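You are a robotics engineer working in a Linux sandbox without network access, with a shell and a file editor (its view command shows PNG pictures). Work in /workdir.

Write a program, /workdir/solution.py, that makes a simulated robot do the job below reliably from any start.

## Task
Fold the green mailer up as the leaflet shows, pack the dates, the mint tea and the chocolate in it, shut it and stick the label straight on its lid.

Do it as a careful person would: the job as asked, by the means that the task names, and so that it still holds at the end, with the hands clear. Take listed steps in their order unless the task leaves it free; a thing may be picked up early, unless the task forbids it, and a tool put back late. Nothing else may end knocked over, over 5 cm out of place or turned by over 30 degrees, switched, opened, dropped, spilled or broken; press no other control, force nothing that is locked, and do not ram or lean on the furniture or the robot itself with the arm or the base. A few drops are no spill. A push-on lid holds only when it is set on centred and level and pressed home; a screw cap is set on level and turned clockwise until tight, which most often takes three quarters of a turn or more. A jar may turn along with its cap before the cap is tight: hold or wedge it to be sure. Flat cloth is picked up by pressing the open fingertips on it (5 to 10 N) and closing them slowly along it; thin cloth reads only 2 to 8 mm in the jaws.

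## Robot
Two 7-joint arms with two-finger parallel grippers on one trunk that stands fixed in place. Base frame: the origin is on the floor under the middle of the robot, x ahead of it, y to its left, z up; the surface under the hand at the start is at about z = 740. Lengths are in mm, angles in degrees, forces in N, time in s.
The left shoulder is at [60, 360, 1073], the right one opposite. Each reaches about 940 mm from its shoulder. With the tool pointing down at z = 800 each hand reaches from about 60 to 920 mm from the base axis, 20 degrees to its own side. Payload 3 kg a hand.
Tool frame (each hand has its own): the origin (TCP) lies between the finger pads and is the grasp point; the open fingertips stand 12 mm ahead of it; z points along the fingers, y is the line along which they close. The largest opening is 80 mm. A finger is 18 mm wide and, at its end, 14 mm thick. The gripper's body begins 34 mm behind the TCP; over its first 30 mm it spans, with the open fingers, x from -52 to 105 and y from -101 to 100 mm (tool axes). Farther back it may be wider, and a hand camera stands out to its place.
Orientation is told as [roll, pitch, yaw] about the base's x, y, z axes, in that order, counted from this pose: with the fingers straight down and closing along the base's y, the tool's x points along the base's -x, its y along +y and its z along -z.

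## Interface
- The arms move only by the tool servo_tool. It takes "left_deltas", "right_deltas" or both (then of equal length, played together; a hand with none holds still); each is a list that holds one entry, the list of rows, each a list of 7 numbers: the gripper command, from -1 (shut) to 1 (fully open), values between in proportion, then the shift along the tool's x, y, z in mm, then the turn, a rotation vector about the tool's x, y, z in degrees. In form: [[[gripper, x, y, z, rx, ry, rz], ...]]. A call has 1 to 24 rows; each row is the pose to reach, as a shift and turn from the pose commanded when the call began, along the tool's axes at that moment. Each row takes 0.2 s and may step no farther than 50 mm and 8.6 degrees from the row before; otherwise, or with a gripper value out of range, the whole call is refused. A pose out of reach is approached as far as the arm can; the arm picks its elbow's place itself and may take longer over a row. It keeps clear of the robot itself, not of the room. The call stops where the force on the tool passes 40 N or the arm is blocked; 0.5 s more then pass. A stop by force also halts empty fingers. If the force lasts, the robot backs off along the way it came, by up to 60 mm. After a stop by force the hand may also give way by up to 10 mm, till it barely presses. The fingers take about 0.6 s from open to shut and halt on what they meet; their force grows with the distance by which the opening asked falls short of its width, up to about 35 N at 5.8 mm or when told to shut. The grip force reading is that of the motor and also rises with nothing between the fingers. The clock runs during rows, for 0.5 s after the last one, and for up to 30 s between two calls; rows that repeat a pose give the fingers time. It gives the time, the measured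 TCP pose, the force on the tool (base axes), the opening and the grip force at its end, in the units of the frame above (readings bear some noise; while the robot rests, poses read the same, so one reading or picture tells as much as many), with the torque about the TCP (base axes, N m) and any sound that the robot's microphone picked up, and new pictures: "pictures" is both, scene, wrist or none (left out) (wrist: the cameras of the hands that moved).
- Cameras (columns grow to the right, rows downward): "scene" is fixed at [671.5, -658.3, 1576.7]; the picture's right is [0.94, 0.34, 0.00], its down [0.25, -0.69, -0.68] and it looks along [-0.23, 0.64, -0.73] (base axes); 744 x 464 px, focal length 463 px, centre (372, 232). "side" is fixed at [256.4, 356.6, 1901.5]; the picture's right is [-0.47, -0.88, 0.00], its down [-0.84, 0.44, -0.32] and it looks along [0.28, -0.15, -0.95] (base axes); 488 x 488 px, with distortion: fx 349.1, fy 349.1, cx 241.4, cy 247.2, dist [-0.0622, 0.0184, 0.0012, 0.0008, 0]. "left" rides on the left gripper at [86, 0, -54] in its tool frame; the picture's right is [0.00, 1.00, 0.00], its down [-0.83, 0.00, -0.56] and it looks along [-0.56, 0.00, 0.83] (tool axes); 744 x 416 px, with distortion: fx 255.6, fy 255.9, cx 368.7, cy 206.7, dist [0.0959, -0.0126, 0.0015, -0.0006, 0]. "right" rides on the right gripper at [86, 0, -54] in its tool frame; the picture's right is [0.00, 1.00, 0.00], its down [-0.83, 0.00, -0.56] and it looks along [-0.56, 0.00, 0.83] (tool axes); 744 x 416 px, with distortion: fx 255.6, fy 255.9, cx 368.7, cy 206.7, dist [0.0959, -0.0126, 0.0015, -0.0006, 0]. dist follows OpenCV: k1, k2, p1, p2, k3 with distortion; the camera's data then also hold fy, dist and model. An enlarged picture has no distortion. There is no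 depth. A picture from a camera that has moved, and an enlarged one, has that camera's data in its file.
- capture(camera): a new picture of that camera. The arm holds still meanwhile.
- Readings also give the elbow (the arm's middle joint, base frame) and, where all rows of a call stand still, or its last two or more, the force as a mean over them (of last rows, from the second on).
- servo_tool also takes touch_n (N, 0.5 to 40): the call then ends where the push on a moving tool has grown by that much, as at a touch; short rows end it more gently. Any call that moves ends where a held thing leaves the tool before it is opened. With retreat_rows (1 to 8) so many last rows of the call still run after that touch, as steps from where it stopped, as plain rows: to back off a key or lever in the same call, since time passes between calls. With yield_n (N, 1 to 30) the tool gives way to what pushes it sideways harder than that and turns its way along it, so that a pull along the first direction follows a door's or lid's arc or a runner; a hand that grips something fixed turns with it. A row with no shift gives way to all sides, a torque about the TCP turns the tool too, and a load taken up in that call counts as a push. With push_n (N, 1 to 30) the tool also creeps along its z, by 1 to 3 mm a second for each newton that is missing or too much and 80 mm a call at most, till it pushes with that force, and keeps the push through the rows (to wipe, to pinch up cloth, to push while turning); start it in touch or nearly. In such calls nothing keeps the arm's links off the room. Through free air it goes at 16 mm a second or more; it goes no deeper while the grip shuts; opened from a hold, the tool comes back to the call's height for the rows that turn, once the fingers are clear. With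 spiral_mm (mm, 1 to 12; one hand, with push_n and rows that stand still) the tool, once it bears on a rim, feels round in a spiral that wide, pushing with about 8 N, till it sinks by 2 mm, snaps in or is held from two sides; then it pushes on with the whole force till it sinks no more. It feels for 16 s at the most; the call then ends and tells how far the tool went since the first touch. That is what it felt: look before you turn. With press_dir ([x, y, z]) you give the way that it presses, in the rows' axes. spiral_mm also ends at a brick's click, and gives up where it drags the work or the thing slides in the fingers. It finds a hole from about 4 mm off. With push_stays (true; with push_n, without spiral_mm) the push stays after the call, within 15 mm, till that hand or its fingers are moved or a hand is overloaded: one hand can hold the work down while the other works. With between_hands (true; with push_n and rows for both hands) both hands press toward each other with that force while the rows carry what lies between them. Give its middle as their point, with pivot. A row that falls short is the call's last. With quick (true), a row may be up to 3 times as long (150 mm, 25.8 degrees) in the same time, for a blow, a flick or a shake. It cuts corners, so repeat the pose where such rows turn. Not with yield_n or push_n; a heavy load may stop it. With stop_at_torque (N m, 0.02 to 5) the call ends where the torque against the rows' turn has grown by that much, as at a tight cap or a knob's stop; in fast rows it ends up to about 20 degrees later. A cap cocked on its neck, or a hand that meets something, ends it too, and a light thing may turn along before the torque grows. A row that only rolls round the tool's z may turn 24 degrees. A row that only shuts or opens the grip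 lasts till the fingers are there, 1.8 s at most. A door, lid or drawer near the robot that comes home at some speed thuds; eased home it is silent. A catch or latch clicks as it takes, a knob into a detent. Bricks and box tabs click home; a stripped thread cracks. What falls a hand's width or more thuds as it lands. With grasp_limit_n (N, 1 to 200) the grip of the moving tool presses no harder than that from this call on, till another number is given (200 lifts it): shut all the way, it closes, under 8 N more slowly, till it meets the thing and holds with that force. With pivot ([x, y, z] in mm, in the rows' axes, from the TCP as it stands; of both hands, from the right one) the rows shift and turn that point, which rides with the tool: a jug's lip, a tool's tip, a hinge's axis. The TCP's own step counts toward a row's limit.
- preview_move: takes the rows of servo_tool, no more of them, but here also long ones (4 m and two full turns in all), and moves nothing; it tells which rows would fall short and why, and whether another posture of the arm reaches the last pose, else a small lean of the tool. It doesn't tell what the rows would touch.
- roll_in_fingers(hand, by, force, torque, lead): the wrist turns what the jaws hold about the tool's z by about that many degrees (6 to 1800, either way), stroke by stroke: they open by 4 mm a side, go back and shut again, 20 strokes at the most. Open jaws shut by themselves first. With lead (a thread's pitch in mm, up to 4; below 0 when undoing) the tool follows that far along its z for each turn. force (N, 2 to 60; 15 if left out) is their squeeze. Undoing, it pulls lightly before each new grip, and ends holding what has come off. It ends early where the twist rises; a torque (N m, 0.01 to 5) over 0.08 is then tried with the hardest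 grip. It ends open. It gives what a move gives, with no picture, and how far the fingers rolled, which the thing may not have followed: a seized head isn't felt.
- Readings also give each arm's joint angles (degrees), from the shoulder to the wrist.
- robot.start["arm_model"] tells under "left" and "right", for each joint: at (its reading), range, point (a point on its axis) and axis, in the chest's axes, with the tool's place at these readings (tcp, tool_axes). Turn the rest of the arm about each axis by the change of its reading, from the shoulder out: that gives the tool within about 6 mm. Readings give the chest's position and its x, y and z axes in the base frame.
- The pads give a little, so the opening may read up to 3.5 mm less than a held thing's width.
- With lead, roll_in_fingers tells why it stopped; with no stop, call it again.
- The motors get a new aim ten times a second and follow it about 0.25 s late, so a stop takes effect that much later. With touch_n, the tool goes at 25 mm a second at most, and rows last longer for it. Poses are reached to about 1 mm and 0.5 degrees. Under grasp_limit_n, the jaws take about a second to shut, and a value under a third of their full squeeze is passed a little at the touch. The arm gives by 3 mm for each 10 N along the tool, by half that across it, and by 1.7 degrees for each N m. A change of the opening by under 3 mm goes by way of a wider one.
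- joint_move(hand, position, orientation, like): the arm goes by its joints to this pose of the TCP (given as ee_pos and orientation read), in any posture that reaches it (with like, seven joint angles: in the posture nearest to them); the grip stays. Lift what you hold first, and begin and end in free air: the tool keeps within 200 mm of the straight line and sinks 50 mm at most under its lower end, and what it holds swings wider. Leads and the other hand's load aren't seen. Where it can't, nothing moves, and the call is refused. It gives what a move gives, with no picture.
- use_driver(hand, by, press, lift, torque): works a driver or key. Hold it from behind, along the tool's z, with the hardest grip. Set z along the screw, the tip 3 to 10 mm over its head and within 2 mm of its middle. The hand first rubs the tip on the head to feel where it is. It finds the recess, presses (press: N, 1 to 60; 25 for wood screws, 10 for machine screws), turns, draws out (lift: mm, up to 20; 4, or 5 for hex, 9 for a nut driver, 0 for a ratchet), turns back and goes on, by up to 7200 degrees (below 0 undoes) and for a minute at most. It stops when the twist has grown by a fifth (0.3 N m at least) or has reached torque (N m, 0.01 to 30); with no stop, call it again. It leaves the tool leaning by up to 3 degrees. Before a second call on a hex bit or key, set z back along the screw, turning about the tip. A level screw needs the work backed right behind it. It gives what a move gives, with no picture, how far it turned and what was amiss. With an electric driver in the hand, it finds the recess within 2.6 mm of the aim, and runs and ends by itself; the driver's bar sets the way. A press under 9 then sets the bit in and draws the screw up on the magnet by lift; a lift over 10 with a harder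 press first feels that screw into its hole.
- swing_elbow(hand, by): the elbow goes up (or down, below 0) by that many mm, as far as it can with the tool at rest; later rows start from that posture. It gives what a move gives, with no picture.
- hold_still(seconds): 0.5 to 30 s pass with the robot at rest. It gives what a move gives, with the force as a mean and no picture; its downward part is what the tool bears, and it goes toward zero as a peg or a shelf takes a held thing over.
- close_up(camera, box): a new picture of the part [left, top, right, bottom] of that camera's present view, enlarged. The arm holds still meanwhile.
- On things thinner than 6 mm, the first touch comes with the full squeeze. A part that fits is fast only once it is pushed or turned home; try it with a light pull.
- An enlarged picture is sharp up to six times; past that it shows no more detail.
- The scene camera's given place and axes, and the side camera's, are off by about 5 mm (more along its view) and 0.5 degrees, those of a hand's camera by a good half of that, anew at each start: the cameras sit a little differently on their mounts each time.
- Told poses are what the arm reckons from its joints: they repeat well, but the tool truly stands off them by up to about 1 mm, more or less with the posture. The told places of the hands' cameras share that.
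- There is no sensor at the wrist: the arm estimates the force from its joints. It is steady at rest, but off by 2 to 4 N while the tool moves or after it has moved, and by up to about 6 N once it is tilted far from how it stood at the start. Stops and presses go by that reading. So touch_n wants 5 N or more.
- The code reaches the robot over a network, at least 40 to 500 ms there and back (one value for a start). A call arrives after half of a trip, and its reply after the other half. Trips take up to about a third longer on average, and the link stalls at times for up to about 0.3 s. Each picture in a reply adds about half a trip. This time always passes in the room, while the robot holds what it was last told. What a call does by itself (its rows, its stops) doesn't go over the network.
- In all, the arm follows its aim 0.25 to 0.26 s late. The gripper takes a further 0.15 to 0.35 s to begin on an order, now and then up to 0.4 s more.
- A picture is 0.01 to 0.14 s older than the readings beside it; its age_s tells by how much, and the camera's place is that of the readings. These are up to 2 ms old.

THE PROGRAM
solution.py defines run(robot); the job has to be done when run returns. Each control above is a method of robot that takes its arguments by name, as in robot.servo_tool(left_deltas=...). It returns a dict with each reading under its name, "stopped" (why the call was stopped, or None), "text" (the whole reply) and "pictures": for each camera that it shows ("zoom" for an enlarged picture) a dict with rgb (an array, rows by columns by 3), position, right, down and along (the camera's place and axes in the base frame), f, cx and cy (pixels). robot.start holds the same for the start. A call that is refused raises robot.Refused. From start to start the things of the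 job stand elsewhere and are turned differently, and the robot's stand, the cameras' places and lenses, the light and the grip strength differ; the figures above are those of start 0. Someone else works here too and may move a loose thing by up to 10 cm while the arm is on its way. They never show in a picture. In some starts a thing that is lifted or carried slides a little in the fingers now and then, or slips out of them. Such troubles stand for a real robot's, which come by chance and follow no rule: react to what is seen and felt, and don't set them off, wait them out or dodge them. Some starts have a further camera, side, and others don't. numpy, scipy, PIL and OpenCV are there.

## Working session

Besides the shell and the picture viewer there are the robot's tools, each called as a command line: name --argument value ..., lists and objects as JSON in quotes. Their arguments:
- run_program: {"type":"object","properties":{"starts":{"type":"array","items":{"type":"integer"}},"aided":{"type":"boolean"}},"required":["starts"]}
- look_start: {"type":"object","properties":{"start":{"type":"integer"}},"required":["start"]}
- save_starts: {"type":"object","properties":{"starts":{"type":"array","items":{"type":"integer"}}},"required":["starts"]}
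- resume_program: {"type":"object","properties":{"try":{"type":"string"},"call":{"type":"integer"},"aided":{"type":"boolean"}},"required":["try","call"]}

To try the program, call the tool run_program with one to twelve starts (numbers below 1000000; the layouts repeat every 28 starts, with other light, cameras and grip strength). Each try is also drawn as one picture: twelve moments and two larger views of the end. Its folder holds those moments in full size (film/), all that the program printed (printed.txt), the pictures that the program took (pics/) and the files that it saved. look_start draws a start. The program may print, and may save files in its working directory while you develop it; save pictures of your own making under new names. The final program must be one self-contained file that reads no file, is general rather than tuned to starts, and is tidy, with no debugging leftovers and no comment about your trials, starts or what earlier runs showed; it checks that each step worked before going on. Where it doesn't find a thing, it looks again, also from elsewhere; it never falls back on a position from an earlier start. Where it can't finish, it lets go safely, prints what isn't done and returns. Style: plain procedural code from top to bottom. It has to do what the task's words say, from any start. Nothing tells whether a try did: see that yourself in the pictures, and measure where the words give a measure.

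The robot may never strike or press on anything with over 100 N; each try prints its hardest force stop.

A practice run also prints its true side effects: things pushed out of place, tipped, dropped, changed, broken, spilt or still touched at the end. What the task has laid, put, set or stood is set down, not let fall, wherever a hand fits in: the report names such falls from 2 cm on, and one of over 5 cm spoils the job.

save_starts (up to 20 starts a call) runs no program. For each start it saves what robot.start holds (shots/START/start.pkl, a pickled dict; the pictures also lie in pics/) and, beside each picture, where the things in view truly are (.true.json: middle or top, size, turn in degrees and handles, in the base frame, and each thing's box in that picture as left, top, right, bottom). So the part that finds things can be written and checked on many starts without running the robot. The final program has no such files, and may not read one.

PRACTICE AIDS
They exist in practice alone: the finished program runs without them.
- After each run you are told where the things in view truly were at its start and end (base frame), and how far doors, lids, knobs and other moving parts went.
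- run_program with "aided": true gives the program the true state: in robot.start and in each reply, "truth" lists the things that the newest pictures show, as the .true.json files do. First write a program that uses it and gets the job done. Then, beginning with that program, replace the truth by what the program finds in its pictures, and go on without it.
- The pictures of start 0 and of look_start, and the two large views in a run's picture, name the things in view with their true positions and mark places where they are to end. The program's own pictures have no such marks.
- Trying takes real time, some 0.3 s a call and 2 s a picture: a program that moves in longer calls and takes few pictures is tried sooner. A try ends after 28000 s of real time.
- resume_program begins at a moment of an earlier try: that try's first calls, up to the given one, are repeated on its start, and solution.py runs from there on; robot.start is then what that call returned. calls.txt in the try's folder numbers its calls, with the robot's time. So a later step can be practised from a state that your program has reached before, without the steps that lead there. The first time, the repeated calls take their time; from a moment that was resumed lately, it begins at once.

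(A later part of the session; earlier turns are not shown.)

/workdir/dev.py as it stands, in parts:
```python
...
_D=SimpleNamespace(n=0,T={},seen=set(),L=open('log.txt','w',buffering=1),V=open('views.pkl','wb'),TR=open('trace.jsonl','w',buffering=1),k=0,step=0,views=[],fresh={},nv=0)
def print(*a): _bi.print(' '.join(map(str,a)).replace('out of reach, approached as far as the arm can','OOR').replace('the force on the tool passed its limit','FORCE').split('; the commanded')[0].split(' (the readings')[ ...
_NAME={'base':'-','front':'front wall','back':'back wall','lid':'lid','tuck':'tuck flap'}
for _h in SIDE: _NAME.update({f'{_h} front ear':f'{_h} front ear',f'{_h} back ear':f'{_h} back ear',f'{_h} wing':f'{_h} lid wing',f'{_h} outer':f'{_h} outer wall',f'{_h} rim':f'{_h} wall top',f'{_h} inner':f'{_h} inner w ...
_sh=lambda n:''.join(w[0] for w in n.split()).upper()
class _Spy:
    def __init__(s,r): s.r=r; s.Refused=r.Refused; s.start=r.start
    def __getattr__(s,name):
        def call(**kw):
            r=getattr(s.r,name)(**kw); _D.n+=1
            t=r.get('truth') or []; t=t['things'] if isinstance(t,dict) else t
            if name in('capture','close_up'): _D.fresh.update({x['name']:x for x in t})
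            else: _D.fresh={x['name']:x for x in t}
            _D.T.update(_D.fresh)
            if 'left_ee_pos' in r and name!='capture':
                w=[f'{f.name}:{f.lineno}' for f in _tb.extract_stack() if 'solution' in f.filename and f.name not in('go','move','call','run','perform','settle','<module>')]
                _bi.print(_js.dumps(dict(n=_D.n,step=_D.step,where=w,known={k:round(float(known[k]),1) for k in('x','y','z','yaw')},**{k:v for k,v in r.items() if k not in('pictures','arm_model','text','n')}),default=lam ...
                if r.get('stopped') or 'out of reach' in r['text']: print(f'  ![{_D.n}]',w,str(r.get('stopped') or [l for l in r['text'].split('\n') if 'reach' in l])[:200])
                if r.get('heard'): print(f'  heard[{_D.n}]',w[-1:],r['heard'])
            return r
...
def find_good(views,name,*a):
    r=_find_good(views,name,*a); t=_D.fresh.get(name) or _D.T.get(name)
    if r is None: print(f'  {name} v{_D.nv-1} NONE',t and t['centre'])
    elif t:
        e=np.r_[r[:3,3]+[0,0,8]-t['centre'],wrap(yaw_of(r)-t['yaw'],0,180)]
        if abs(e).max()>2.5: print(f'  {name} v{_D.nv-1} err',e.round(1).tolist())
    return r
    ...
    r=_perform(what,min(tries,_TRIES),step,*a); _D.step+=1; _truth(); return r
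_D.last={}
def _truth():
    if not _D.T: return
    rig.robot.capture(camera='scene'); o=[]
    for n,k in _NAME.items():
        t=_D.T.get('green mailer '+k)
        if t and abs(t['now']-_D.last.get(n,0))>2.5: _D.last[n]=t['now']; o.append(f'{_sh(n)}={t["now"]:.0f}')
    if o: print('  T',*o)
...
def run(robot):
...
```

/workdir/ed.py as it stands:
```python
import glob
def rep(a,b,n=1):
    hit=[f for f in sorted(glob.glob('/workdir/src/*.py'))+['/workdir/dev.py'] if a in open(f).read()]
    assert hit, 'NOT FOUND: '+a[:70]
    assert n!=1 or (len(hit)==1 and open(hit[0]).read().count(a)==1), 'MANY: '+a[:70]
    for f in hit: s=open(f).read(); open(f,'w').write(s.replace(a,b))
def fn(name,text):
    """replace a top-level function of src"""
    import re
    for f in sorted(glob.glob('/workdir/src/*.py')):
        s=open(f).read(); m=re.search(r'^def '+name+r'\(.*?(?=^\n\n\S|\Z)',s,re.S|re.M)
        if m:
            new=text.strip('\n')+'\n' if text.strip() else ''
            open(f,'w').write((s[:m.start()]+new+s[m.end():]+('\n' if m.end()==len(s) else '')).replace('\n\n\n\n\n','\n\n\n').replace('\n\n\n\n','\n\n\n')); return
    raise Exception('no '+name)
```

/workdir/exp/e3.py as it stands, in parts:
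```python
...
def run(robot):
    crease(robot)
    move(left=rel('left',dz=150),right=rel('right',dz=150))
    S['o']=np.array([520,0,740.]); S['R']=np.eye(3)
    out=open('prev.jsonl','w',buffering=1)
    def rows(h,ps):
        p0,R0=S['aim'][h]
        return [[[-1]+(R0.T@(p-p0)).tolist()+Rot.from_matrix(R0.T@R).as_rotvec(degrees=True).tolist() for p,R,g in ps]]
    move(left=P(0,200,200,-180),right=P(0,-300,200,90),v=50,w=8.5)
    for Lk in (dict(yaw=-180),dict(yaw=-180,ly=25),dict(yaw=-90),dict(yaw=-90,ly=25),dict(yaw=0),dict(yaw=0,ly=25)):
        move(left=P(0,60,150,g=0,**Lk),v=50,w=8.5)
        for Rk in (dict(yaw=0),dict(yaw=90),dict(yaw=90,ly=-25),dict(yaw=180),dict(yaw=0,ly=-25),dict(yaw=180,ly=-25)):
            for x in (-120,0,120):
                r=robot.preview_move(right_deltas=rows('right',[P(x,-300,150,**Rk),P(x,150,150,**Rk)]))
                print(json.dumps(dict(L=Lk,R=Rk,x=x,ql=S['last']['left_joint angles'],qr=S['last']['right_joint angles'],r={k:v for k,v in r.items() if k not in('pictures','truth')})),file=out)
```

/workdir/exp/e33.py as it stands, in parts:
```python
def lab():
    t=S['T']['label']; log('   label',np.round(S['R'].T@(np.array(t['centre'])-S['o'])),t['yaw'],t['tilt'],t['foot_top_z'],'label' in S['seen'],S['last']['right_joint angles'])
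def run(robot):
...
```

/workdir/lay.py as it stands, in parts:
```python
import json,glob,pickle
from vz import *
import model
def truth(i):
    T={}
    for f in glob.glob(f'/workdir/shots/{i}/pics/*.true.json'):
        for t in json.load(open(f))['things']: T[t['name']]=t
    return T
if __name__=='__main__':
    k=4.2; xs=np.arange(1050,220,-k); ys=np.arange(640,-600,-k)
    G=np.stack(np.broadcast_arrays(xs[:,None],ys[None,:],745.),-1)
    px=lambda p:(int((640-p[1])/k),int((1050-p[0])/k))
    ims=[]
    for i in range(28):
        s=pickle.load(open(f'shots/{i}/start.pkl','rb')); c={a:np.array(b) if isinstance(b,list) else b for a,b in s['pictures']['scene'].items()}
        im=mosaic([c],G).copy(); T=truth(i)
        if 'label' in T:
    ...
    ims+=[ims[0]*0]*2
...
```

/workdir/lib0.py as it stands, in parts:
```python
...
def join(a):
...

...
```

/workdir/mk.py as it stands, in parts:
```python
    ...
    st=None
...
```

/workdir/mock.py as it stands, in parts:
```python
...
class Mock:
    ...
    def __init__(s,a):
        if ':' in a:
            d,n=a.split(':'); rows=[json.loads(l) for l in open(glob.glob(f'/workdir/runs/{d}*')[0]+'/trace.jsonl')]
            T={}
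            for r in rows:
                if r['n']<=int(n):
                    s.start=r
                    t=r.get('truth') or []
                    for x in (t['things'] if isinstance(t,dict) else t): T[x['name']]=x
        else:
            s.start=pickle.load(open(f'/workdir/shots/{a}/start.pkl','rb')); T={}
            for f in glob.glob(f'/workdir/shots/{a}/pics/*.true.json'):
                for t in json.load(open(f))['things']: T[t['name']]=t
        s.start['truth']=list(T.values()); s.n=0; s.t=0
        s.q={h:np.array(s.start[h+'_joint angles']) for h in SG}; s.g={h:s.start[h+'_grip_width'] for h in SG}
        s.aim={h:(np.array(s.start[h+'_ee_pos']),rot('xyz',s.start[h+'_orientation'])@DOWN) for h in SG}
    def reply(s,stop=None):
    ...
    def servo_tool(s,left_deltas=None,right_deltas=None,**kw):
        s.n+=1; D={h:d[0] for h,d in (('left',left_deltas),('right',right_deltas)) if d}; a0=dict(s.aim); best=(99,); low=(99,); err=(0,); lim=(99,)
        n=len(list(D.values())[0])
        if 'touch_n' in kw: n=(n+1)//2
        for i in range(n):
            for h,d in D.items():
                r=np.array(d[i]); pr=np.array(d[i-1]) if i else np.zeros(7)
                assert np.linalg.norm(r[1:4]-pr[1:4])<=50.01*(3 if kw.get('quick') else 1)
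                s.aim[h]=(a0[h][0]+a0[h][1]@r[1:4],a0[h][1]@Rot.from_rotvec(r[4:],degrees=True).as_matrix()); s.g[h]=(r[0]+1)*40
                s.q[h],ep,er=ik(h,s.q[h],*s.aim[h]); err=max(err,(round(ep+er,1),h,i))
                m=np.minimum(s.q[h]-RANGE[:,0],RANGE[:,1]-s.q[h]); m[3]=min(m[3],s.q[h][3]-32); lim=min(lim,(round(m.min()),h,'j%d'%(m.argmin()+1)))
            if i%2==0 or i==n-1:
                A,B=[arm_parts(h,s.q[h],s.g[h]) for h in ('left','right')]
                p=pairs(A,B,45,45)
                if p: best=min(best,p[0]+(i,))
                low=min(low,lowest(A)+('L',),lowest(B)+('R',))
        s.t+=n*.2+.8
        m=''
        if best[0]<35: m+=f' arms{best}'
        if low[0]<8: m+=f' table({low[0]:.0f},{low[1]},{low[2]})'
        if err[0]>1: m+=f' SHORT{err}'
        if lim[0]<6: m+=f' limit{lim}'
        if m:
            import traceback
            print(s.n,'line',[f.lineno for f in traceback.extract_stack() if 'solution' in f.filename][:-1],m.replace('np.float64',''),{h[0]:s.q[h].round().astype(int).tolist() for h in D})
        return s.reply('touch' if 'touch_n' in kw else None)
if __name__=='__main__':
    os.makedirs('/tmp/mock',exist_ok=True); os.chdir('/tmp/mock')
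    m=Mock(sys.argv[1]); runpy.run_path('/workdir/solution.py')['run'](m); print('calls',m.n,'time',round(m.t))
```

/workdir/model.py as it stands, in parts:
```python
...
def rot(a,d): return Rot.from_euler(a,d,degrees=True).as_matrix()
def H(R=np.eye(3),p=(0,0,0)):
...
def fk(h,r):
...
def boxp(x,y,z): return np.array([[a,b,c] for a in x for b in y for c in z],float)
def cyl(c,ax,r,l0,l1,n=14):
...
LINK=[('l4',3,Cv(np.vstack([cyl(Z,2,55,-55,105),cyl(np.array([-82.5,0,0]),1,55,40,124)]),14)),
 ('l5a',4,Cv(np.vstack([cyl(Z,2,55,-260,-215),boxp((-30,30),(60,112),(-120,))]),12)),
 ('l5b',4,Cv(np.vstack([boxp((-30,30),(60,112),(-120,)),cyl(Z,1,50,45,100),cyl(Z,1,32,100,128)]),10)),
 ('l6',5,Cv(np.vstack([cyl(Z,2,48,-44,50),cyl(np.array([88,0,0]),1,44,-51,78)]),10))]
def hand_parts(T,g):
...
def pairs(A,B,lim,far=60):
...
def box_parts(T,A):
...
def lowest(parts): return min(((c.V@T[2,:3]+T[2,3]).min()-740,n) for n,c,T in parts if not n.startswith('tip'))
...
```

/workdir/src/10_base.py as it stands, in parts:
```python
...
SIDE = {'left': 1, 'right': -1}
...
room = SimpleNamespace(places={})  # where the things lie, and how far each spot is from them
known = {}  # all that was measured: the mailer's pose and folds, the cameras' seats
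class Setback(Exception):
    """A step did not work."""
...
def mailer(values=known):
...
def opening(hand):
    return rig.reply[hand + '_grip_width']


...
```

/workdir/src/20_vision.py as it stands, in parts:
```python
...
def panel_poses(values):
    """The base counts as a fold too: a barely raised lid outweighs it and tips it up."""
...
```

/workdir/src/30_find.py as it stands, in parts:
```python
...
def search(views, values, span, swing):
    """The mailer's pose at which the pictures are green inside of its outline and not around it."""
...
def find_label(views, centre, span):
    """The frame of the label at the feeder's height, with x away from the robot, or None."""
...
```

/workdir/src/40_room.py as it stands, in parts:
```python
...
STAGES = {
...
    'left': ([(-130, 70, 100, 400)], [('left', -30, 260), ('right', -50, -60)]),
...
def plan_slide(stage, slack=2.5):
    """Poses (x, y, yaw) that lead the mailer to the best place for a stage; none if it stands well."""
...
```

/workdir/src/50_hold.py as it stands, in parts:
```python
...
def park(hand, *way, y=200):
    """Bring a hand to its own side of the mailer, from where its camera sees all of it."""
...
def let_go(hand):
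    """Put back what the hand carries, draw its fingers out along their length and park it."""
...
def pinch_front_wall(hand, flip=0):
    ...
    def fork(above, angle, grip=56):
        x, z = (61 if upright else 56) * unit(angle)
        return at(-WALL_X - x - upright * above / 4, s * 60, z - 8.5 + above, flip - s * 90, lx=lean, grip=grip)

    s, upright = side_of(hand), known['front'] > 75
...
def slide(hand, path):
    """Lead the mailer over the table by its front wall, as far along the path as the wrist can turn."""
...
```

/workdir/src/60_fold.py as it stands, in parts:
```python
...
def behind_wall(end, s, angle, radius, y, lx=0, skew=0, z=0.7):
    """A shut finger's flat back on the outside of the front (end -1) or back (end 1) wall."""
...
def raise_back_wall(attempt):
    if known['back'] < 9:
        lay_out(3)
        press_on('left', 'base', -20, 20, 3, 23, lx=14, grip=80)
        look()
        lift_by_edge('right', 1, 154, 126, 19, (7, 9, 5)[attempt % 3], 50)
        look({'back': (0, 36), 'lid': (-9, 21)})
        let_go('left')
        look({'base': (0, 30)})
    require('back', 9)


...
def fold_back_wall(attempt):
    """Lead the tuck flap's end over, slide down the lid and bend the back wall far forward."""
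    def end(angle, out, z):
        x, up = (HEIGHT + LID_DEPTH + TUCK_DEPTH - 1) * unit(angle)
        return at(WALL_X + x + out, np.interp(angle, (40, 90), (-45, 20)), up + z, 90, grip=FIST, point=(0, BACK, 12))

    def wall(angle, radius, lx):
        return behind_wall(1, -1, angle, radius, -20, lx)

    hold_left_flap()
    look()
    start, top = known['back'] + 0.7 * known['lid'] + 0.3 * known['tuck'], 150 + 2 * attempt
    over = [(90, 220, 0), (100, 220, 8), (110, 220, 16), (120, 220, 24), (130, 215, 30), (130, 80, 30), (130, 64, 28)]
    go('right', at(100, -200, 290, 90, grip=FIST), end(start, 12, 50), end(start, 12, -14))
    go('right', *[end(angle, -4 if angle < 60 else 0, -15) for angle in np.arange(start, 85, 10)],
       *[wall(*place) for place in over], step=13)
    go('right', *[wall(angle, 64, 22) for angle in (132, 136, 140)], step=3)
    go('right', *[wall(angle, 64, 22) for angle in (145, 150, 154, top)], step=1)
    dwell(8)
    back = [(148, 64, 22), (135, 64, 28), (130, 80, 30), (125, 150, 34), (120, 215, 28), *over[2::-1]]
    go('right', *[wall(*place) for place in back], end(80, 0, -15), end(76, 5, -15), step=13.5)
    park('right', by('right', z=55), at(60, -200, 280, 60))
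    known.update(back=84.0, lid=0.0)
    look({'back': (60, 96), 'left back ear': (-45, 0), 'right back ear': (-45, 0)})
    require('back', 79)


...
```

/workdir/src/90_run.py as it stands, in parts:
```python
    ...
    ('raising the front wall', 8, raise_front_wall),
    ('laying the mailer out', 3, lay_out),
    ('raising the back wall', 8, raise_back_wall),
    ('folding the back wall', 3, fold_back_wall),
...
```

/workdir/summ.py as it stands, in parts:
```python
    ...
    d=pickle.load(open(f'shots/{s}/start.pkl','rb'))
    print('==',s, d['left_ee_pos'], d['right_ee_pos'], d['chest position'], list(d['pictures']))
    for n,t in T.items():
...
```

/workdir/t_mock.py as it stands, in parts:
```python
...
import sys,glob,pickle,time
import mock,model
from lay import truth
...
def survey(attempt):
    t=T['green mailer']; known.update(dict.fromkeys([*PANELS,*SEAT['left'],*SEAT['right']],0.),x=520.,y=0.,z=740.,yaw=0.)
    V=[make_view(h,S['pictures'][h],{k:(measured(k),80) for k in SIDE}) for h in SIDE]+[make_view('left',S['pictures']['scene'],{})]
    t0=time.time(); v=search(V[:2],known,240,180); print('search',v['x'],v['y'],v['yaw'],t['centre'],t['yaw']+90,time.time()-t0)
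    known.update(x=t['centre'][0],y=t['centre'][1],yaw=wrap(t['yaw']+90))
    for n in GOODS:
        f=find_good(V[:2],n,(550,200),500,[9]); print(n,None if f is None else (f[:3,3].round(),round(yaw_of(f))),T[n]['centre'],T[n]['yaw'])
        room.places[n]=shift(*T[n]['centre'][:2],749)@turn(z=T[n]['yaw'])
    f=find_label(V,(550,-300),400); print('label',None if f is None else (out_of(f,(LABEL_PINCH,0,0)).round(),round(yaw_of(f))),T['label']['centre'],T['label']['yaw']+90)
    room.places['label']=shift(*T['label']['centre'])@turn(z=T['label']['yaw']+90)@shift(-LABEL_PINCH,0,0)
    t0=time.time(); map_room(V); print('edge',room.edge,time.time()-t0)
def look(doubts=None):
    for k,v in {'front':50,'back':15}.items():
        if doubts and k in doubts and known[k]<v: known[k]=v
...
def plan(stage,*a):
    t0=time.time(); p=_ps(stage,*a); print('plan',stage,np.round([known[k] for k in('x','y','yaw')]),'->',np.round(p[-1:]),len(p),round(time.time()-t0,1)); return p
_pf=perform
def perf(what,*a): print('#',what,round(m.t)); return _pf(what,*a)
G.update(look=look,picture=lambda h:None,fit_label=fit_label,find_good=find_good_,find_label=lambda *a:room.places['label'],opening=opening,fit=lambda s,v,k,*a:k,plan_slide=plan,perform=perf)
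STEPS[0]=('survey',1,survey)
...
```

```bash
cd /workdir && cat t_plan.py | cut -c1-250; python3 -c "
from lay import truth
for i in (2,20,6):
    T=truth(i); print(i,[(n[:9],T[n]['centre'][:2],T[n]['yaw'],T[n].get('size')) for n in T if 'mailer' not in n and n not in('dates','chocolate','mint tea')])"
```

```text
from ld import *
from lay import truth
import os
if not os.path.exists('/tmp/rooms.pkl'):
    R={}
    for i in range(28):
        T=truth(i); S=rig.reply=pickle.load(open(f'shots/{i}/start.pkl','rb')); t=T['green mailer']
        known.update(dict.fromkeys([*PANELS,*SEAT['left'],*SEAT['right']],0.),z=740.,x=t['centre'][0],y=t['centre'][1],yaw=wrap(t['yaw']+90))
        V=[make_view(h,S['pictures'][h],{k:(measured(k),80) for k in SIDE}) for h in SIDE]+[make_view('left',S['pictures']['scene'],{})]
        room.places={n:shift(*T[n]['centre'][:2],749)@turn(z=T[n]['yaw']) for n in GOODS}
        room.places['label']=shift(*T['label']['centre'])@turn(z=T['label']['yaw']+90)@shift(-LABEL_PINCH,0,0)
        map_room(V); R[i]=(dict(known),dict(vars(room)))
        if os.path.exists(f'/tmp/room{i}.pkl'): R[i]=pickle.load(open(f'/tmp/room{i}.pkl','rb'))
    pickle.dump(R,open('/tmp/rooms.pkl','wb'))
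R=pickle.load(open('/tmp/rooms.pkl','rb'))
F={'wing':dict(front=45),'walls':dict(front=45,back=22*('wing' in STAGES)),'left':dict(front=88,back=84),'right':{'left outer':90,'left rim':90,'left inner':90,'left front ear':90,'left back ear':90},'lid':{'right outer':90,'right rim':90,'right inne
for i in ([int(a) for a in sys.argv[1:]] or range(28)):
    known.update(R[i][0]); vars(room).update(R[i][1]); s=f'{i} e{room.edge:.0f}'
    for st in STAGES:
        known.update(F[st]); p=plan_slide(st)
        if p: known.update(zip(('x','y','yaw'),p[-1]))
        k=np.linalg.norm(SPOTS[...,:2]-[known['x'],known['y']],axis=-1).argmin(); P=mailer()[:3,3]; z,r=STAGES[st][:2]
        c=[obstruction(known['yaw']).flat[k],crowding(P,known['yaw'],z,()),crowding(P,known['yaw'],(),r)]
        s+=' | '+('%.0f,%.0f,%.0f'%p[-1] if p else '-')+(' !%.0f/%.0f/%.0f'%tuple(c) if sum(c)>3 else '')
    print(s)
2 [('label', [609.0, -311.0], -73.0, [70.0, 70.0, 0.0])]
20 [('label', [625.0, -308.0], -108.0, [70.0, 70.0, 0.0]), ('beige wor', [582.0, 456.0], -153.0, [140.0, 250.0, 9.0])]
6 [('label', [490.0, -306.0], -82.0, [70.0, 70.0, 0.0]), ('beige wor', [589.0, 349.0], -7.0, [140.0, 250.0, 9.0])]
```

```bash
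cd /workdir && python3 - <<'P'
from ed import *
rep("""    'walls': ([(120, 320, -175, -90), (230, 275, -235, -175), (290, 410, -70, 10), (-100, 100, 190, 335)],
              [('right', 290, -45), ('right', -120, -36), ('left', 0, 210), ('left', -25, 20)]),""",
"""    'wing': ([(120, 320, -175, -90), (230, 275, -235, -175)], [('right', 215, -130), ('left', -25, 20)]),
    'walls': ([(290, 410, -75, 5), (-100, 100, 190, 335)], [('right', 300, -50), ('right', -120, -36), ('left', 0, 210)]),""")
rep("(-45, 20)), up + z","(-50, 20)), up + z")
fn('lay_out','''
def lay_out(stage):
    """Slide the flat mailer to where there is room for a stage, with its lid away from the robot."""
    for slack in (2.5, 4, 6, 9, 15):
        path = plan_slide(stage, slack)
        if not path:
            return
        slide('right', path)
        let_go('right')
        park('left')
        look({'front': (known['front'] - 15, known['front'] + 15)})
    raise Setback('the mailer did not stay where it was slid')
''')
rep("""    if known['back'] < 9:
        lay_out(3)""","""    if known['back'] < 9:
        lay_out('wing')""")
rep("lay_out(3)","lay_out('walls')")
rep("    ('laying the mailer out', 3, lay_out),\n","")
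rep("flip - s * 90, lx=lean, grip=grip)","flip - s * 90,\n                  lx=lean, grip=grip, frame=panel_poses(known)[0])")
P
sed -i "s/back=22\*('wing' in STAGES)/back=12/" t_plan.py; python3 t_plan.py 2 20 12 14 6 4 19 0 24 | cut -c1-170
python3 - <<'P'
s=open('/workdir/mock.py').read()
s=s.replace("low=min(low,lowest(A)+('L',),lowest(B)+('R',))","""low=min(low,lowest(A)+('L',),lowest(B)+('R',))
                if hasattr(s,'box'):
                    X=s.box()
                    for h,P in (('left',A),('right',B)):
                        if h in D:
                            fast=i>0 and np.linalg.norm(np.subtract(D[h][i][1:4],D[h][i-1][1:4]))>15
                            p=pairs([a for a in P if fast or a[0][:3] not in('tip','fin')],X,6,8)
                            if p: hit=min(hit,p[0]+(h[0],i))""")
s=s.replace("lim=(99,)\n","lim=(99,); hit=(99,)\n").replace("        if best[0]<35:","        if hit[0]<6: m+=f' box{hit}'\n        if best[0]<35:")
s=s.replace("p=pairs(A,B,45,45)\n","p=sorted((d-(38 if (a[0]=='l' and a!='l7') or (b[0]=='l' and b!='l7') else 0),a,b) for d,a,b in pairs(A,B,75,75))\n")
s=s.replace("[f.lineno for f in traceback.extract_stack() if 'solution' in f.filename][:-1],m.replace('np.float64',''),{h[0]:s.q[h].round().astype(int).tolist() for h in D})","' '.join([f'{f.name}:{f.lineno}' for f in traceback.extract_stack() if 'solution' in f.filename and f.name not in('go','move','settle','run','perform')][-2:]),m.replace('np.float64','').replace(\"'\",''))")
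open('/workdir/mock.py','w').write(s)
s=open('/workdir/t_mock.py').read()
s=s.replace("run(m);","""AB={'FW':'front','BW':'back','L':'lid','TF':'tuck'}
for h in SIDE: AB.update({h[0].upper()+a:h+' '+b for a,b in dict(FE='front ear',BE='back ear',LW='wing',OW='outer',WT='rim',IW='inner').items()})
m.box=lambda:model.box_parts(mailer(),{a:known[b] for a,b in AB.items()})
run(m);""")
s=s.replace("""t0=time.time(); v=search(V[:2],known,240,180); print('search',v['x'],v['y'],v['yaw'],t['centre'],t['yaw']+90,time.time()-t0)""","pass").replace("f=find_good(V[:2]","#").replace("f=find_label(V,","#").replace("'front':50","'front':40")
open('/workdir/t_mock.py','w').write(s)
P
sed -i 's/known.update(back=84.0, lid=0.0)/known.update(back=87.0, lid=1.0)/' src/60_fold.py; time python3 t_mock.py 5 2>&1 | cut -c1-150
```

```text
2 e440 | 530,30,0 | 530,20,-20 | 530,30,0 | 530,160,0 | 530,30,0
20 e435 | 530,30,0 | 530,-40,-15 | - | 530,90,-5 | 530,30,0
12 e430 | - | 520,-70,-10 | - | - | 520,-30,5
14 e460 | 550,-50,0 | 550,-60,-20 | 550,-50,0 | 550,50,-5 | 550,-50,0
6 e290 | 430,30,0 | - | 420,-30,-10 | 500,80,-25 | 390,0,10
4 e440 | 530,30,0 | 530,-50,-15 | - | - | 530,30,0
19 e430 | 520,30,0 | 520,-70,-10 | - | - | -
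0 e340 | 470,30,0 | 460,10,0 | - | 460,150,0 | 470,30,0
24 e295 | 470,-30,-5 | - | - | 470,70,0 | 450,10,0
/tmp/solution_m.py:167: UserWarning: Gimbal lock detected. Setting third angle to zero since it is not possible to uniquely determine all angles.
  reply = rig.reply = rig.robot.servo_tool(**deltas, **options)
# survey 0
edge 335.0 0.4175398349761963
# raising the front wall 0
5 line press_on:762 bear_down:211  table(6,fin+,L)
6 line press_on:762 bear_down:211  box(0.9, blk, BW, l, 4) table(-0,fin+,L)
7 line press_on:762 bear_down:211  box(-2.8, blk, BW, l, 4) table(-7,fin+,L)
8 line press_on:762 bear_down:211  box(-8.0, blk, BW, l, 4) table(-13,fin+,L)
9 line raise_front_wall:880 lift_by_edge:853  arms(30.599999999999994, l6, body, 14) table(-13,fin+,L)
10 line raise_front_wall:880 lift_by_edge:854  table(-13,fin+,L)
11 line raise_front_wall:880 lift_by_edge:855  arms(3.6000000000000014, l6, body, 16) table(-13,fin+,L)
12 line raise_front_wall:880 lift_by_edge:857  arms(7.299999999999997, l6, body, 0) table(-13,fin+,L)
13 line lift_by_edge:859 park:727  arms(29.099999999999994, l6, body, 0) table(-13,fin+,L)
14 line raise_front_wall:881 let_go:742  box(-8.0, blk, BW, l, 0) table(-13,fin+,L)
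# raising the back wall 45
plan wing [445.  16.   2.] -> [] 0 0.5
20 line press_on:762 bear_down:211  table(2,fin+,L)
21 line press_on:762 bear_down:211  table(-5,fin+,L)
22 line press_on:762 bear_down:211  table(-12,fin+,L)
23 line raise_back_wall:891 lift_by_edge:853  arms(3.799999999999997, l6, l5b, 12) table(-12,fin+,L)
24 line raise_back_wall:891 lift_by_edge:854  arms(1.7000000000000028, l6, l5b, 10) table(-12,fin+,L)
25 line raise_back_wall:891 lift_by_edge:855  arms(-7.300000000000001, l6, l5b, 12) table(-12,fin+,L)
26 line raise_back_wall:891 lift_by_edge:857  arms(-5.100000000000001, l6, l5b, 4) table(-12,fin+,L)
27 line lift_by_edge:859 park:727  arms(4.600000000000001, l6, l5b, 0) table(-12,fin+,L)
28 line raise_back_wall:893 let_go:742  table(-12,fin+,L)
# folding the back wall 85
plan walls [445.  16.   2.] -> [] 0 0.5
34 line press_on:762 bear_down:211  table(1,fin+,L)
35 line press_on:762 bear_down:211  table(-6,fin-,L)
36 line press_on:762 bear_down:211  table(-14,fin-,L)
37 line fold_back_wall:917  table(-14,fin-,L)
38 line fold_back_wall:917  table(-14,fin-,L)
39 line fold_back_wall:918  table(-14,fin-,L)
40 line fold_back_wall:918  table(-14,fin-,L)
41 line fold_back_wall:918  table(-14,fin-,L)
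42 line fold_back_wall:920  table(-14,fin-,L)
43 line fold_back_wall:921  table(-14,fin-,L)
44 line fold_back_wall:924  table(-14,fin-,L)
45 line fold_back_wall:924  table(-14,fin-,L)
46 line fold_back_wall:925 park:727  table(-14,fin-,L)
# folding the front wall 142
47 line fold_front_wall:939  table(-14,fin-,L)
48 line fold_front_wall:940  table(-14,fin-,L)
49 line fold_front_wall:940  table(-14,fin-,L)
50 line fold_front_wall:942  table(-14,fin-,L)
51 line fold_front_wall:944  table(-14,fin-,L)
52 line fold_front_wall:945 park:727  table(-14,fin-,L)
# changing hands 161
53 line free_hands:1316 let_go:742  table(-14,fin-,L)
# folding the left ears 168
plan left [445.  16.   2.] -> [[470.  30.   0.]] 8 0.6
59 line hold_front_wall:818 slide:794  box(-11.6, body, L, r, 8)
60 line hold_front_wall:818 slide:795  box(-11.8, body, L, r, 0)
64 line fold_ears:961  box(2.0, blk, LIW, l, 4) table(5,blk,L)
65 line fold_ears:963  box(1.9, blk, LIW, l, 2) table(5,blk,L)
66 line fold_ears:965  box(2.3, blk, LIW, l, 0) table(5,blk,L)
67 line fold_ears:961  box(0.1, cam, LLW, l, 8) table(5,blk,L)
68 line fold_ears:963  box(1.9, blk, LIW, l, 2) table(5,blk,L)
69 line fold_ears:965  box(2.3, blk, LIW, l, 0) table(5,blk,L)
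70 line fold_ears:966  box(1.9, blk, LIW, l, 3) table(5,blk,L)
71 line fold_ears:967  box(-23.6, body, LFE, l, 14) table(5,blk,L)
72 line fold_ears:969  box(-19.6, body, LBE, l, 0) table(5,blk,L)
# raising the left wall 220
# rolling the left wall in 244
85 line roll_side_wall:1024  arms(-13.600000000000001, body, l6, 16)
86 line roll_side_wall:1025  arms(-6.800000000000001, l7, l6, 2)
87 line roll_side_wall:1026  arms(8.9, body, blk, 0)
88 line roll_side_wall:1027  arms(8.9, body, blk, 0)
89 line roll_side_wall:1028  arms(8.9, body, blk, 0)
90 line roll_side_wall:1029  box(4.2, blk, L, l, 6) arms(-15.3, body, l6, 4)
91 line roll_side_wall:1030  box(3.8, blk, L, l, 2) arms(-9.2, body, l6, 0)
92 line roll_side_wall:1031  box(3.8, blk, L, l, 0) arms(-6.600000000000001, body, l6, 0)
93 line roll_side_wall:1032 park:727  box(4.7, blk, L, l, 0) arms(-9.3, body, l6, 0)
# changing hands 278
# folding the right ears 286
plan right [470.  30.   0.] -> [[470. 160.   0.]] 8 0.6
106 line fold_ears:961  box(2.0, blk, RIW, r, 4) table(5,blk,R)
107 line fold_ears:963  box(1.9, blk, RIW, r, 2) table(5,blk,R)
108 line fold_ears:965  box(2.3, blk, RIW, r, 0) table(5,blk,R)
109 line fold_ears:961  box(0.1, cam, RLW, r, 8) table(5,blk,R)
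110 line fold_ears:963  box(1.9, blk, RIW, r, 2) table(5,blk,R)
111 line fold_ears:965  box(2.3, blk, RIW, r, 0) table(5,blk,R)
112 line fold_ears:966  box(1.9, blk, RIW, r, 3) table(5,blk,R)
113 line fold_ears:967  box(-23.6, body, RFE, r, 14) table(5,blk,R)
114 line fold_ears:969  box(-19.6, body, RBE, r, 0) table(5,blk,R)
# raising the right wall 341
115 line raise_side_wall:989  box(5.3, plug, TF, l, 4)
116 line raise_side_wall:990  box(5.3, plug, TF, l, 0)
# rolling the right wall in 365
127 line roll_side_wall:1024  arms(-14.0, l6, body, 16)
128 line roll_side_wall:1025  arms(-11.5, l6, plug, 0)
129 line roll_side_wall:1026  arms(8.9, blk, body, 0)
130 line roll_side_wall:1027  arms(8.9, blk, body, 0)
131 line roll_side_wall:1028  arms(8.9, blk, body, 0)
132 line roll_side_wall:1029  box(4.2, blk, L, r, 6) arms(-15.7, l6, body, 4)
133 line roll_side_wall:1030  box(3.8, blk, L, r, 2) arms(-8.8, l6, body, 0)
134 line roll_side_wall:1031  box(3.8, blk, L, r, 0) arms(-6.600000000000001, l6, body, 0)
135 line roll_side_wall:1032 park:727  box(4.7, blk, L, r, 0) arms(-8.899999999999999, l6, body, 0)
# folding the right wing 399
137 line fold_wing:1063  box(-23.0, body, RLW, r, 23)
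138 line fold_wing:1063  box(-25.6, body, RLW, r, 4)
139 line fold_wing:1066  box(-25.6, body, RLW, r, 0)
# making room for the lid 418
plan lid [470. 160.   0.] -> [[470.  30.   0.]] 8 0.7
plan lid [470. 160.   0.] -> [[470.  30.   0.]] 8 0.7
148 line hold_front_wall:818 slide:794  box(-8.9, body, RLW, l, 12)
149 line hold_front_wall:818 slide:795  box(-9.0, body, RLW, l, 0)
# folding the tuck flap 461
155 line press_on:759 approach:750  box(4.7, tip+, RLW, r, 14)
164 line fold_tuck:1079  box(5.6, blk, LLW, l, 2)
165 line fold_tuck:1080  box(5.6, blk, LLW, l, 0)
166 line fold_tuck:1081  box(-2.1, blk, LLW, l, 10)
167 line fold_tuck:1083  box(-1.7, blk, LLW, l, 6)
168 line fold_tuck:1084  box(0.7, blk, LLW, l, 0)
# folding the left wing 496
170 line fold_wing:1063  box(-22.0, body, LLW, l, 23)
171 line fold_wing:1063  box(-26.0, body, LLW, l, 4)
172 line fold_wing:1066  box(-25.9, body, LLW, l, 0)
# opening the lid wide 514
# packing the dates 534
187 line pack:1176  box(-12.0, body, L, l, 12)
188 line pack:1179  box(-12.0, body, L, l, 0)
189 line pack:1180  box(-6.3, body, L, l, 0)
# packing the chocolate 568
199 line pack:1176  box(-12.0, body, L, l, 12)
200 line pack:1179  box(-12.0, body, L, l, 0)
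201 line pack:1180  box(-6.3, body, L, l, 0)
# packing the mint tea 601
212 line pack:1176  box(-9.2, body, L, l, 11)
213 line pack:1179  box(-9.2, body, L, l, 0)
214 line pack:1180  box(-3.7, body, L, l, 0)
# shutting the lid 635
236 line shut_lid:1216  box(4.0, body, TF, r, 14)
237 line shut_lid:1216  box(-25.9, body, TF, r, 6)
238 line shut_lid:1217  box(-26.2, body, TF, r, 4)
239 line shut_lid:1218  box(0.9, tip-, LLW, l, 4)
240 line shut_lid:1219  box(-22.6, body, L, r, 0)
242 line shut_lid:1221  box(-25.9, body, TF, r, 12)
243 line shut_lid:1222 park:727  box(-21.2, body, TF, r, 0)
# sticking the label on 725
246 line stick_label:1277 take_label:1256  limit(4, right, j4)
247 line stick_label:1277 take_label:1258  limit(4, right, j4)
253 line stick_label:1284  arms(15.3, body, cam, 8)
254 line stick_label:1285  arms(19.6, l6, cam, 3)
255 line stick_label:1286 keep_pushing:216  arms(20.0, l6, cam, 0)
256 line stick_label:1287  arms(22.299999999999997, l6, cam, 0)
257 line stick_label:1288  arms(23.700000000000003, l6, cam, 0)
# pressing the label down 780
The label lies 0.0 degrees off square.
The mailer is folded, packed, shut and labelled.
calls 272 time 813
real	0m15.644s
user	0m15.480s
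sys	0m0.274s
```

```bash
cd /workdir && cat > x/t1.py <<'P'
import json,sys,glob; sys.path.insert(0,'.')
import model
from model import *
L0=list(model.LINK)
def parts(h,r,flip):
    q=np.array(r[h+'_joint angles']); F=fk(h,q); M=H(rot('z',180)); M6=H(rot('x',180))
    return hand_parts(F[-1],r[h+'_grip_width'])+[(n,c,F[i]@(M if flip and n[:2]=='l5' else np.eye(4))) for n,i,c in L0]
R=[]
for f in sorted(glob.glob('runs/*/trace.jsonl')):
    for l in open(f):
        r=json.loads(l)
        if 'left_joint angles' in r and np.linalg.norm(np.subtract(r['left_ee_pos'],r['right_ee_pos']))<270: R.append((f[5:15],r))
seen=set(); S=[]
for f,r in R:
    k=tuple(np.round(np.r_[r['left_joint angles'],r['right_joint angles']]/6))
    if k not in seen: seen.add(k); S.append((f,r))
print(len(S))
blk=[r for f,r in R if f=='063_start5' and r['n'] in(90,110)]
for fl in((0,0),(0,1),(1,0),(1,1)):
    o=sorted((p[0],f[:3],r['n']) for f,r in S for p in [pairs(parts('left',r,fl[0]),parts('right',r,fl[1]),30,30)] if p)
    print(fl,[pairs(parts('left',r,fl[0]),parts('right',r,fl[1]),70,70)[:1] for r in blk]); print('   ',str([x for x in o if 'l5' in x[0][1]+x[0][2] or 'l6' in x[0][1]+x[0][2]][:7]).replace("'",''))
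P
python3 x/t1.py
```

```text
659
(0, 0) [[(57.9, 'l6', 'plug')], [(62.3, 'l6', 'plug')]]
    [((9.2, body, l5b), 037, 19), ((14.4, plug, l5b), 061, 23), ((17.3, plug, l5b), 061, 44), ((17.5, l7, l5b), 037, 18), ((17.8, l7, l5b), 037, 14), ((18.2, plug, l5b), 061, 65), ((19.9, l5b, l6), 041, 20)]
(0, 1) [[(57.9, 'l6', 'plug')], [(62.3, 'l6', 'plug')]]
    [((19.9, l5b, l6), 041, 20)]
(1, 0) [[(2.3, 'l5b', 'plug')], [(-3.8, 'l5b', 'plug')]]
    [((-3.8, l5b, plug), 063, 110), ((-3.8, l5b, plug), 063, 117), ((-3.6, l5b, plug), 063, 114), ((0.5, l5b, plug), 063, 108), ((2.2, l5b, plug), 063, 100), ((2.3, l5b, plug), 063, 90), ((2.8, l5b, blk), 065, 101)]
(1, 1) [[(2.3, 'l5b', 'plug')], [(-3.8, 'l5b', 'plug')]]
    [((-3.8, l5b, plug), 063, 110), ((-3.8, l5b, plug), 063, 117), ((-3.6, l5b, plug), 063, 114), ((0.5, l5b, plug), 063, 108), ((2.2, l5b, plug), 063, 100), ((2.3, l5b, plug), 063, 90), ((2.8, l5b, blk), 065, 101)]
```

```bash
cd /workdir && python3 - <<'P'
s=open('model.py').read()
s=s.replace("boxp((-30,30),(60,112),(-120,))]),12))","boxp((-30,30),(60,112),(-120,))])*[1,-1,1],12))").replace("cyl(Z,1,32,100,128)]),10))","cyl(Z,1,32,100,128)])*[1,-1,1],10))")
open('model.py','w').write(s)
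s=open('mock.py').read()
s=s.replace("p=sorted((d-(38 if (a[0]=='l' and a!='l7') or (b[0]=='l' and b!='l7') else 0),a,b) for d,a,b in pairs(A,B,75,75))\n","p=pairs(A,B,30,30)\n")
i=s.index("        m=''\n"); j=s.index("        return s.reply('touch'")
s=s[:i]+'''        import traceback
        w=[f for f in traceback.extract_stack() if 'solution' in f.filename and f.name not in('go','move','settle','run','perform')]
        for kind,v,bad in (('box',hit,hit[0]<5),('arms',best,best[0]<18),('table',(round(low[0]),)+low[1:],low[0]<4),('SHORT',(-err[0],)+err[1:],err[0]>1),('limit',lim,lim[0]<5)):
            if bad:
                k=(w[0].name,kind)+tuple(x for x in v[1:] if isinstance(x,str)); s.notes[k]=min(s.notes.get(k,(999,)),(float(v[0]),'/'.join(str(f.lineno) for f in w[:2])))
'''+s[j:]
s=s.replace("s.n=0; s.t=0","s.n=0; s.t=0; s.notes={}")
open('mock.py','w').write(s)
s=open('t_mock.py').read()
s=s.replace("G.update(look=look,","G.update(bear_down=lambda *a:None,print=lambda *a:'Set' in a[0] and print(*a),look=look,").replace("print('#',what,round(m.t)); ","").replace("; print('edge',room.edge,time.time()-t0)","")
s=s.replace("print('plan',stage,np.round([known[k] for k in('x','y','yaw')]),'->',np.round(p[-1:]),len(p),round(time.time()-t0,1));","p and print(stage,'%.0f,%.0f,%.0f'%p[-1],end=' | ');")
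s=s.replace("import mock,model","import mock,model,warnings; warnings.simplefilter('ignore')")
s+='''
OK={('fold_ears','box','blk'),('fold_ears','box','body'),('fold_wing','box','body'),('shut_lid','box','body')}
for k,v in m.notes.items():
    if k[:3] not in OK: print('  ',*k,*v)
'''
open('t_mock.py','w').write(s)
from ed import *
rep("np.interp(angle, (40, 90), (-50, 20)), up + z","-50, up + z")
rep("return behind_wall(1, -1, angle, radius, -20, lx)","return behind_wall(1, -1, angle, radius, np.interp(radius, (80, 215), (-10, 50)), lx)")
P
python3 t_mock.py 5 > /tmp/m5 & python3 t_mock.py 2 > /tmp/m2; wait; cat /tmp/m5 /tmp/m2 | cut -c1-150
```

```text
left 470,30,0 | right 470,160,0 | lid 470,30,0 | lid 470,30,0 | calls 247 time 769
   raise_front_wall arms l5b l7 9.3 880/855
   fold_ears box cam LLW l 0.1 961
   roll_side_wall arms body blk 8.0 1025
   roll_side_wall box blk L l 3.8 1030
   fold_ears box cam RLW r 0.1 961
   roll_side_wall arms blk body 8.0 1025
   roll_side_wall box blk L r 3.8 1030
   make_room_for_lid box body RLW l -9.0 1324/818
   fold_tuck box tip+ RLW r 4.7 1077/829
   fold_tuck box blk LLW l -2.1 1081
   pack box body L l -12.0 1176
   shut_lid box tip- LLW l 0.9 1218
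   stick_label limit right j4 4.0 1277/1256
   stick_label arms body cam 15.3 1284
wing 530,30,0 | walls 530,20,-20 | left 530,30,0 | right 530,160,0 | lid 530,40,0 | lid 530,40,0 | calls 266 time 820
   raise_front_wall arms l5b l7 11.3 880/855
   fold_ears box cam LLW l 0.1 961
   roll_side_wall arms body blk 8.0 1025
   roll_side_wall box blk L l 3.8 1030
   fold_ears box cam RLW r 0.1 961
   roll_side_wall arms blk body 8.0 1025
   roll_side_wall box blk L r 3.8 1030
   make_room_for_lid box body RLW l 1.0 1324/818
   fold_tuck box tip+ RLW r 4.7 1077/829
   fold_tuck box blk LLW l -2.1 1081
   pack box body L l -12.0 1176
   shut_lid box tip- LLW l 0.9 1218
   stick_label arms body cam 13.9 1284
```

```bash
cd /workdir && python3 - <<'P'
from ed import *
rep("rig.robot.capture(camera='scene'); o=[]","rig.robot.capture(camera='scene'); o=[]; _D.sc.append(_D.n); _js.dump(_D.sc,open('scenes.json','w'))")
rep("_D.last={}","_D.last={}; _D.sc=[]")
P
python3 mk.py tries=2
```

```text
(no output)
```

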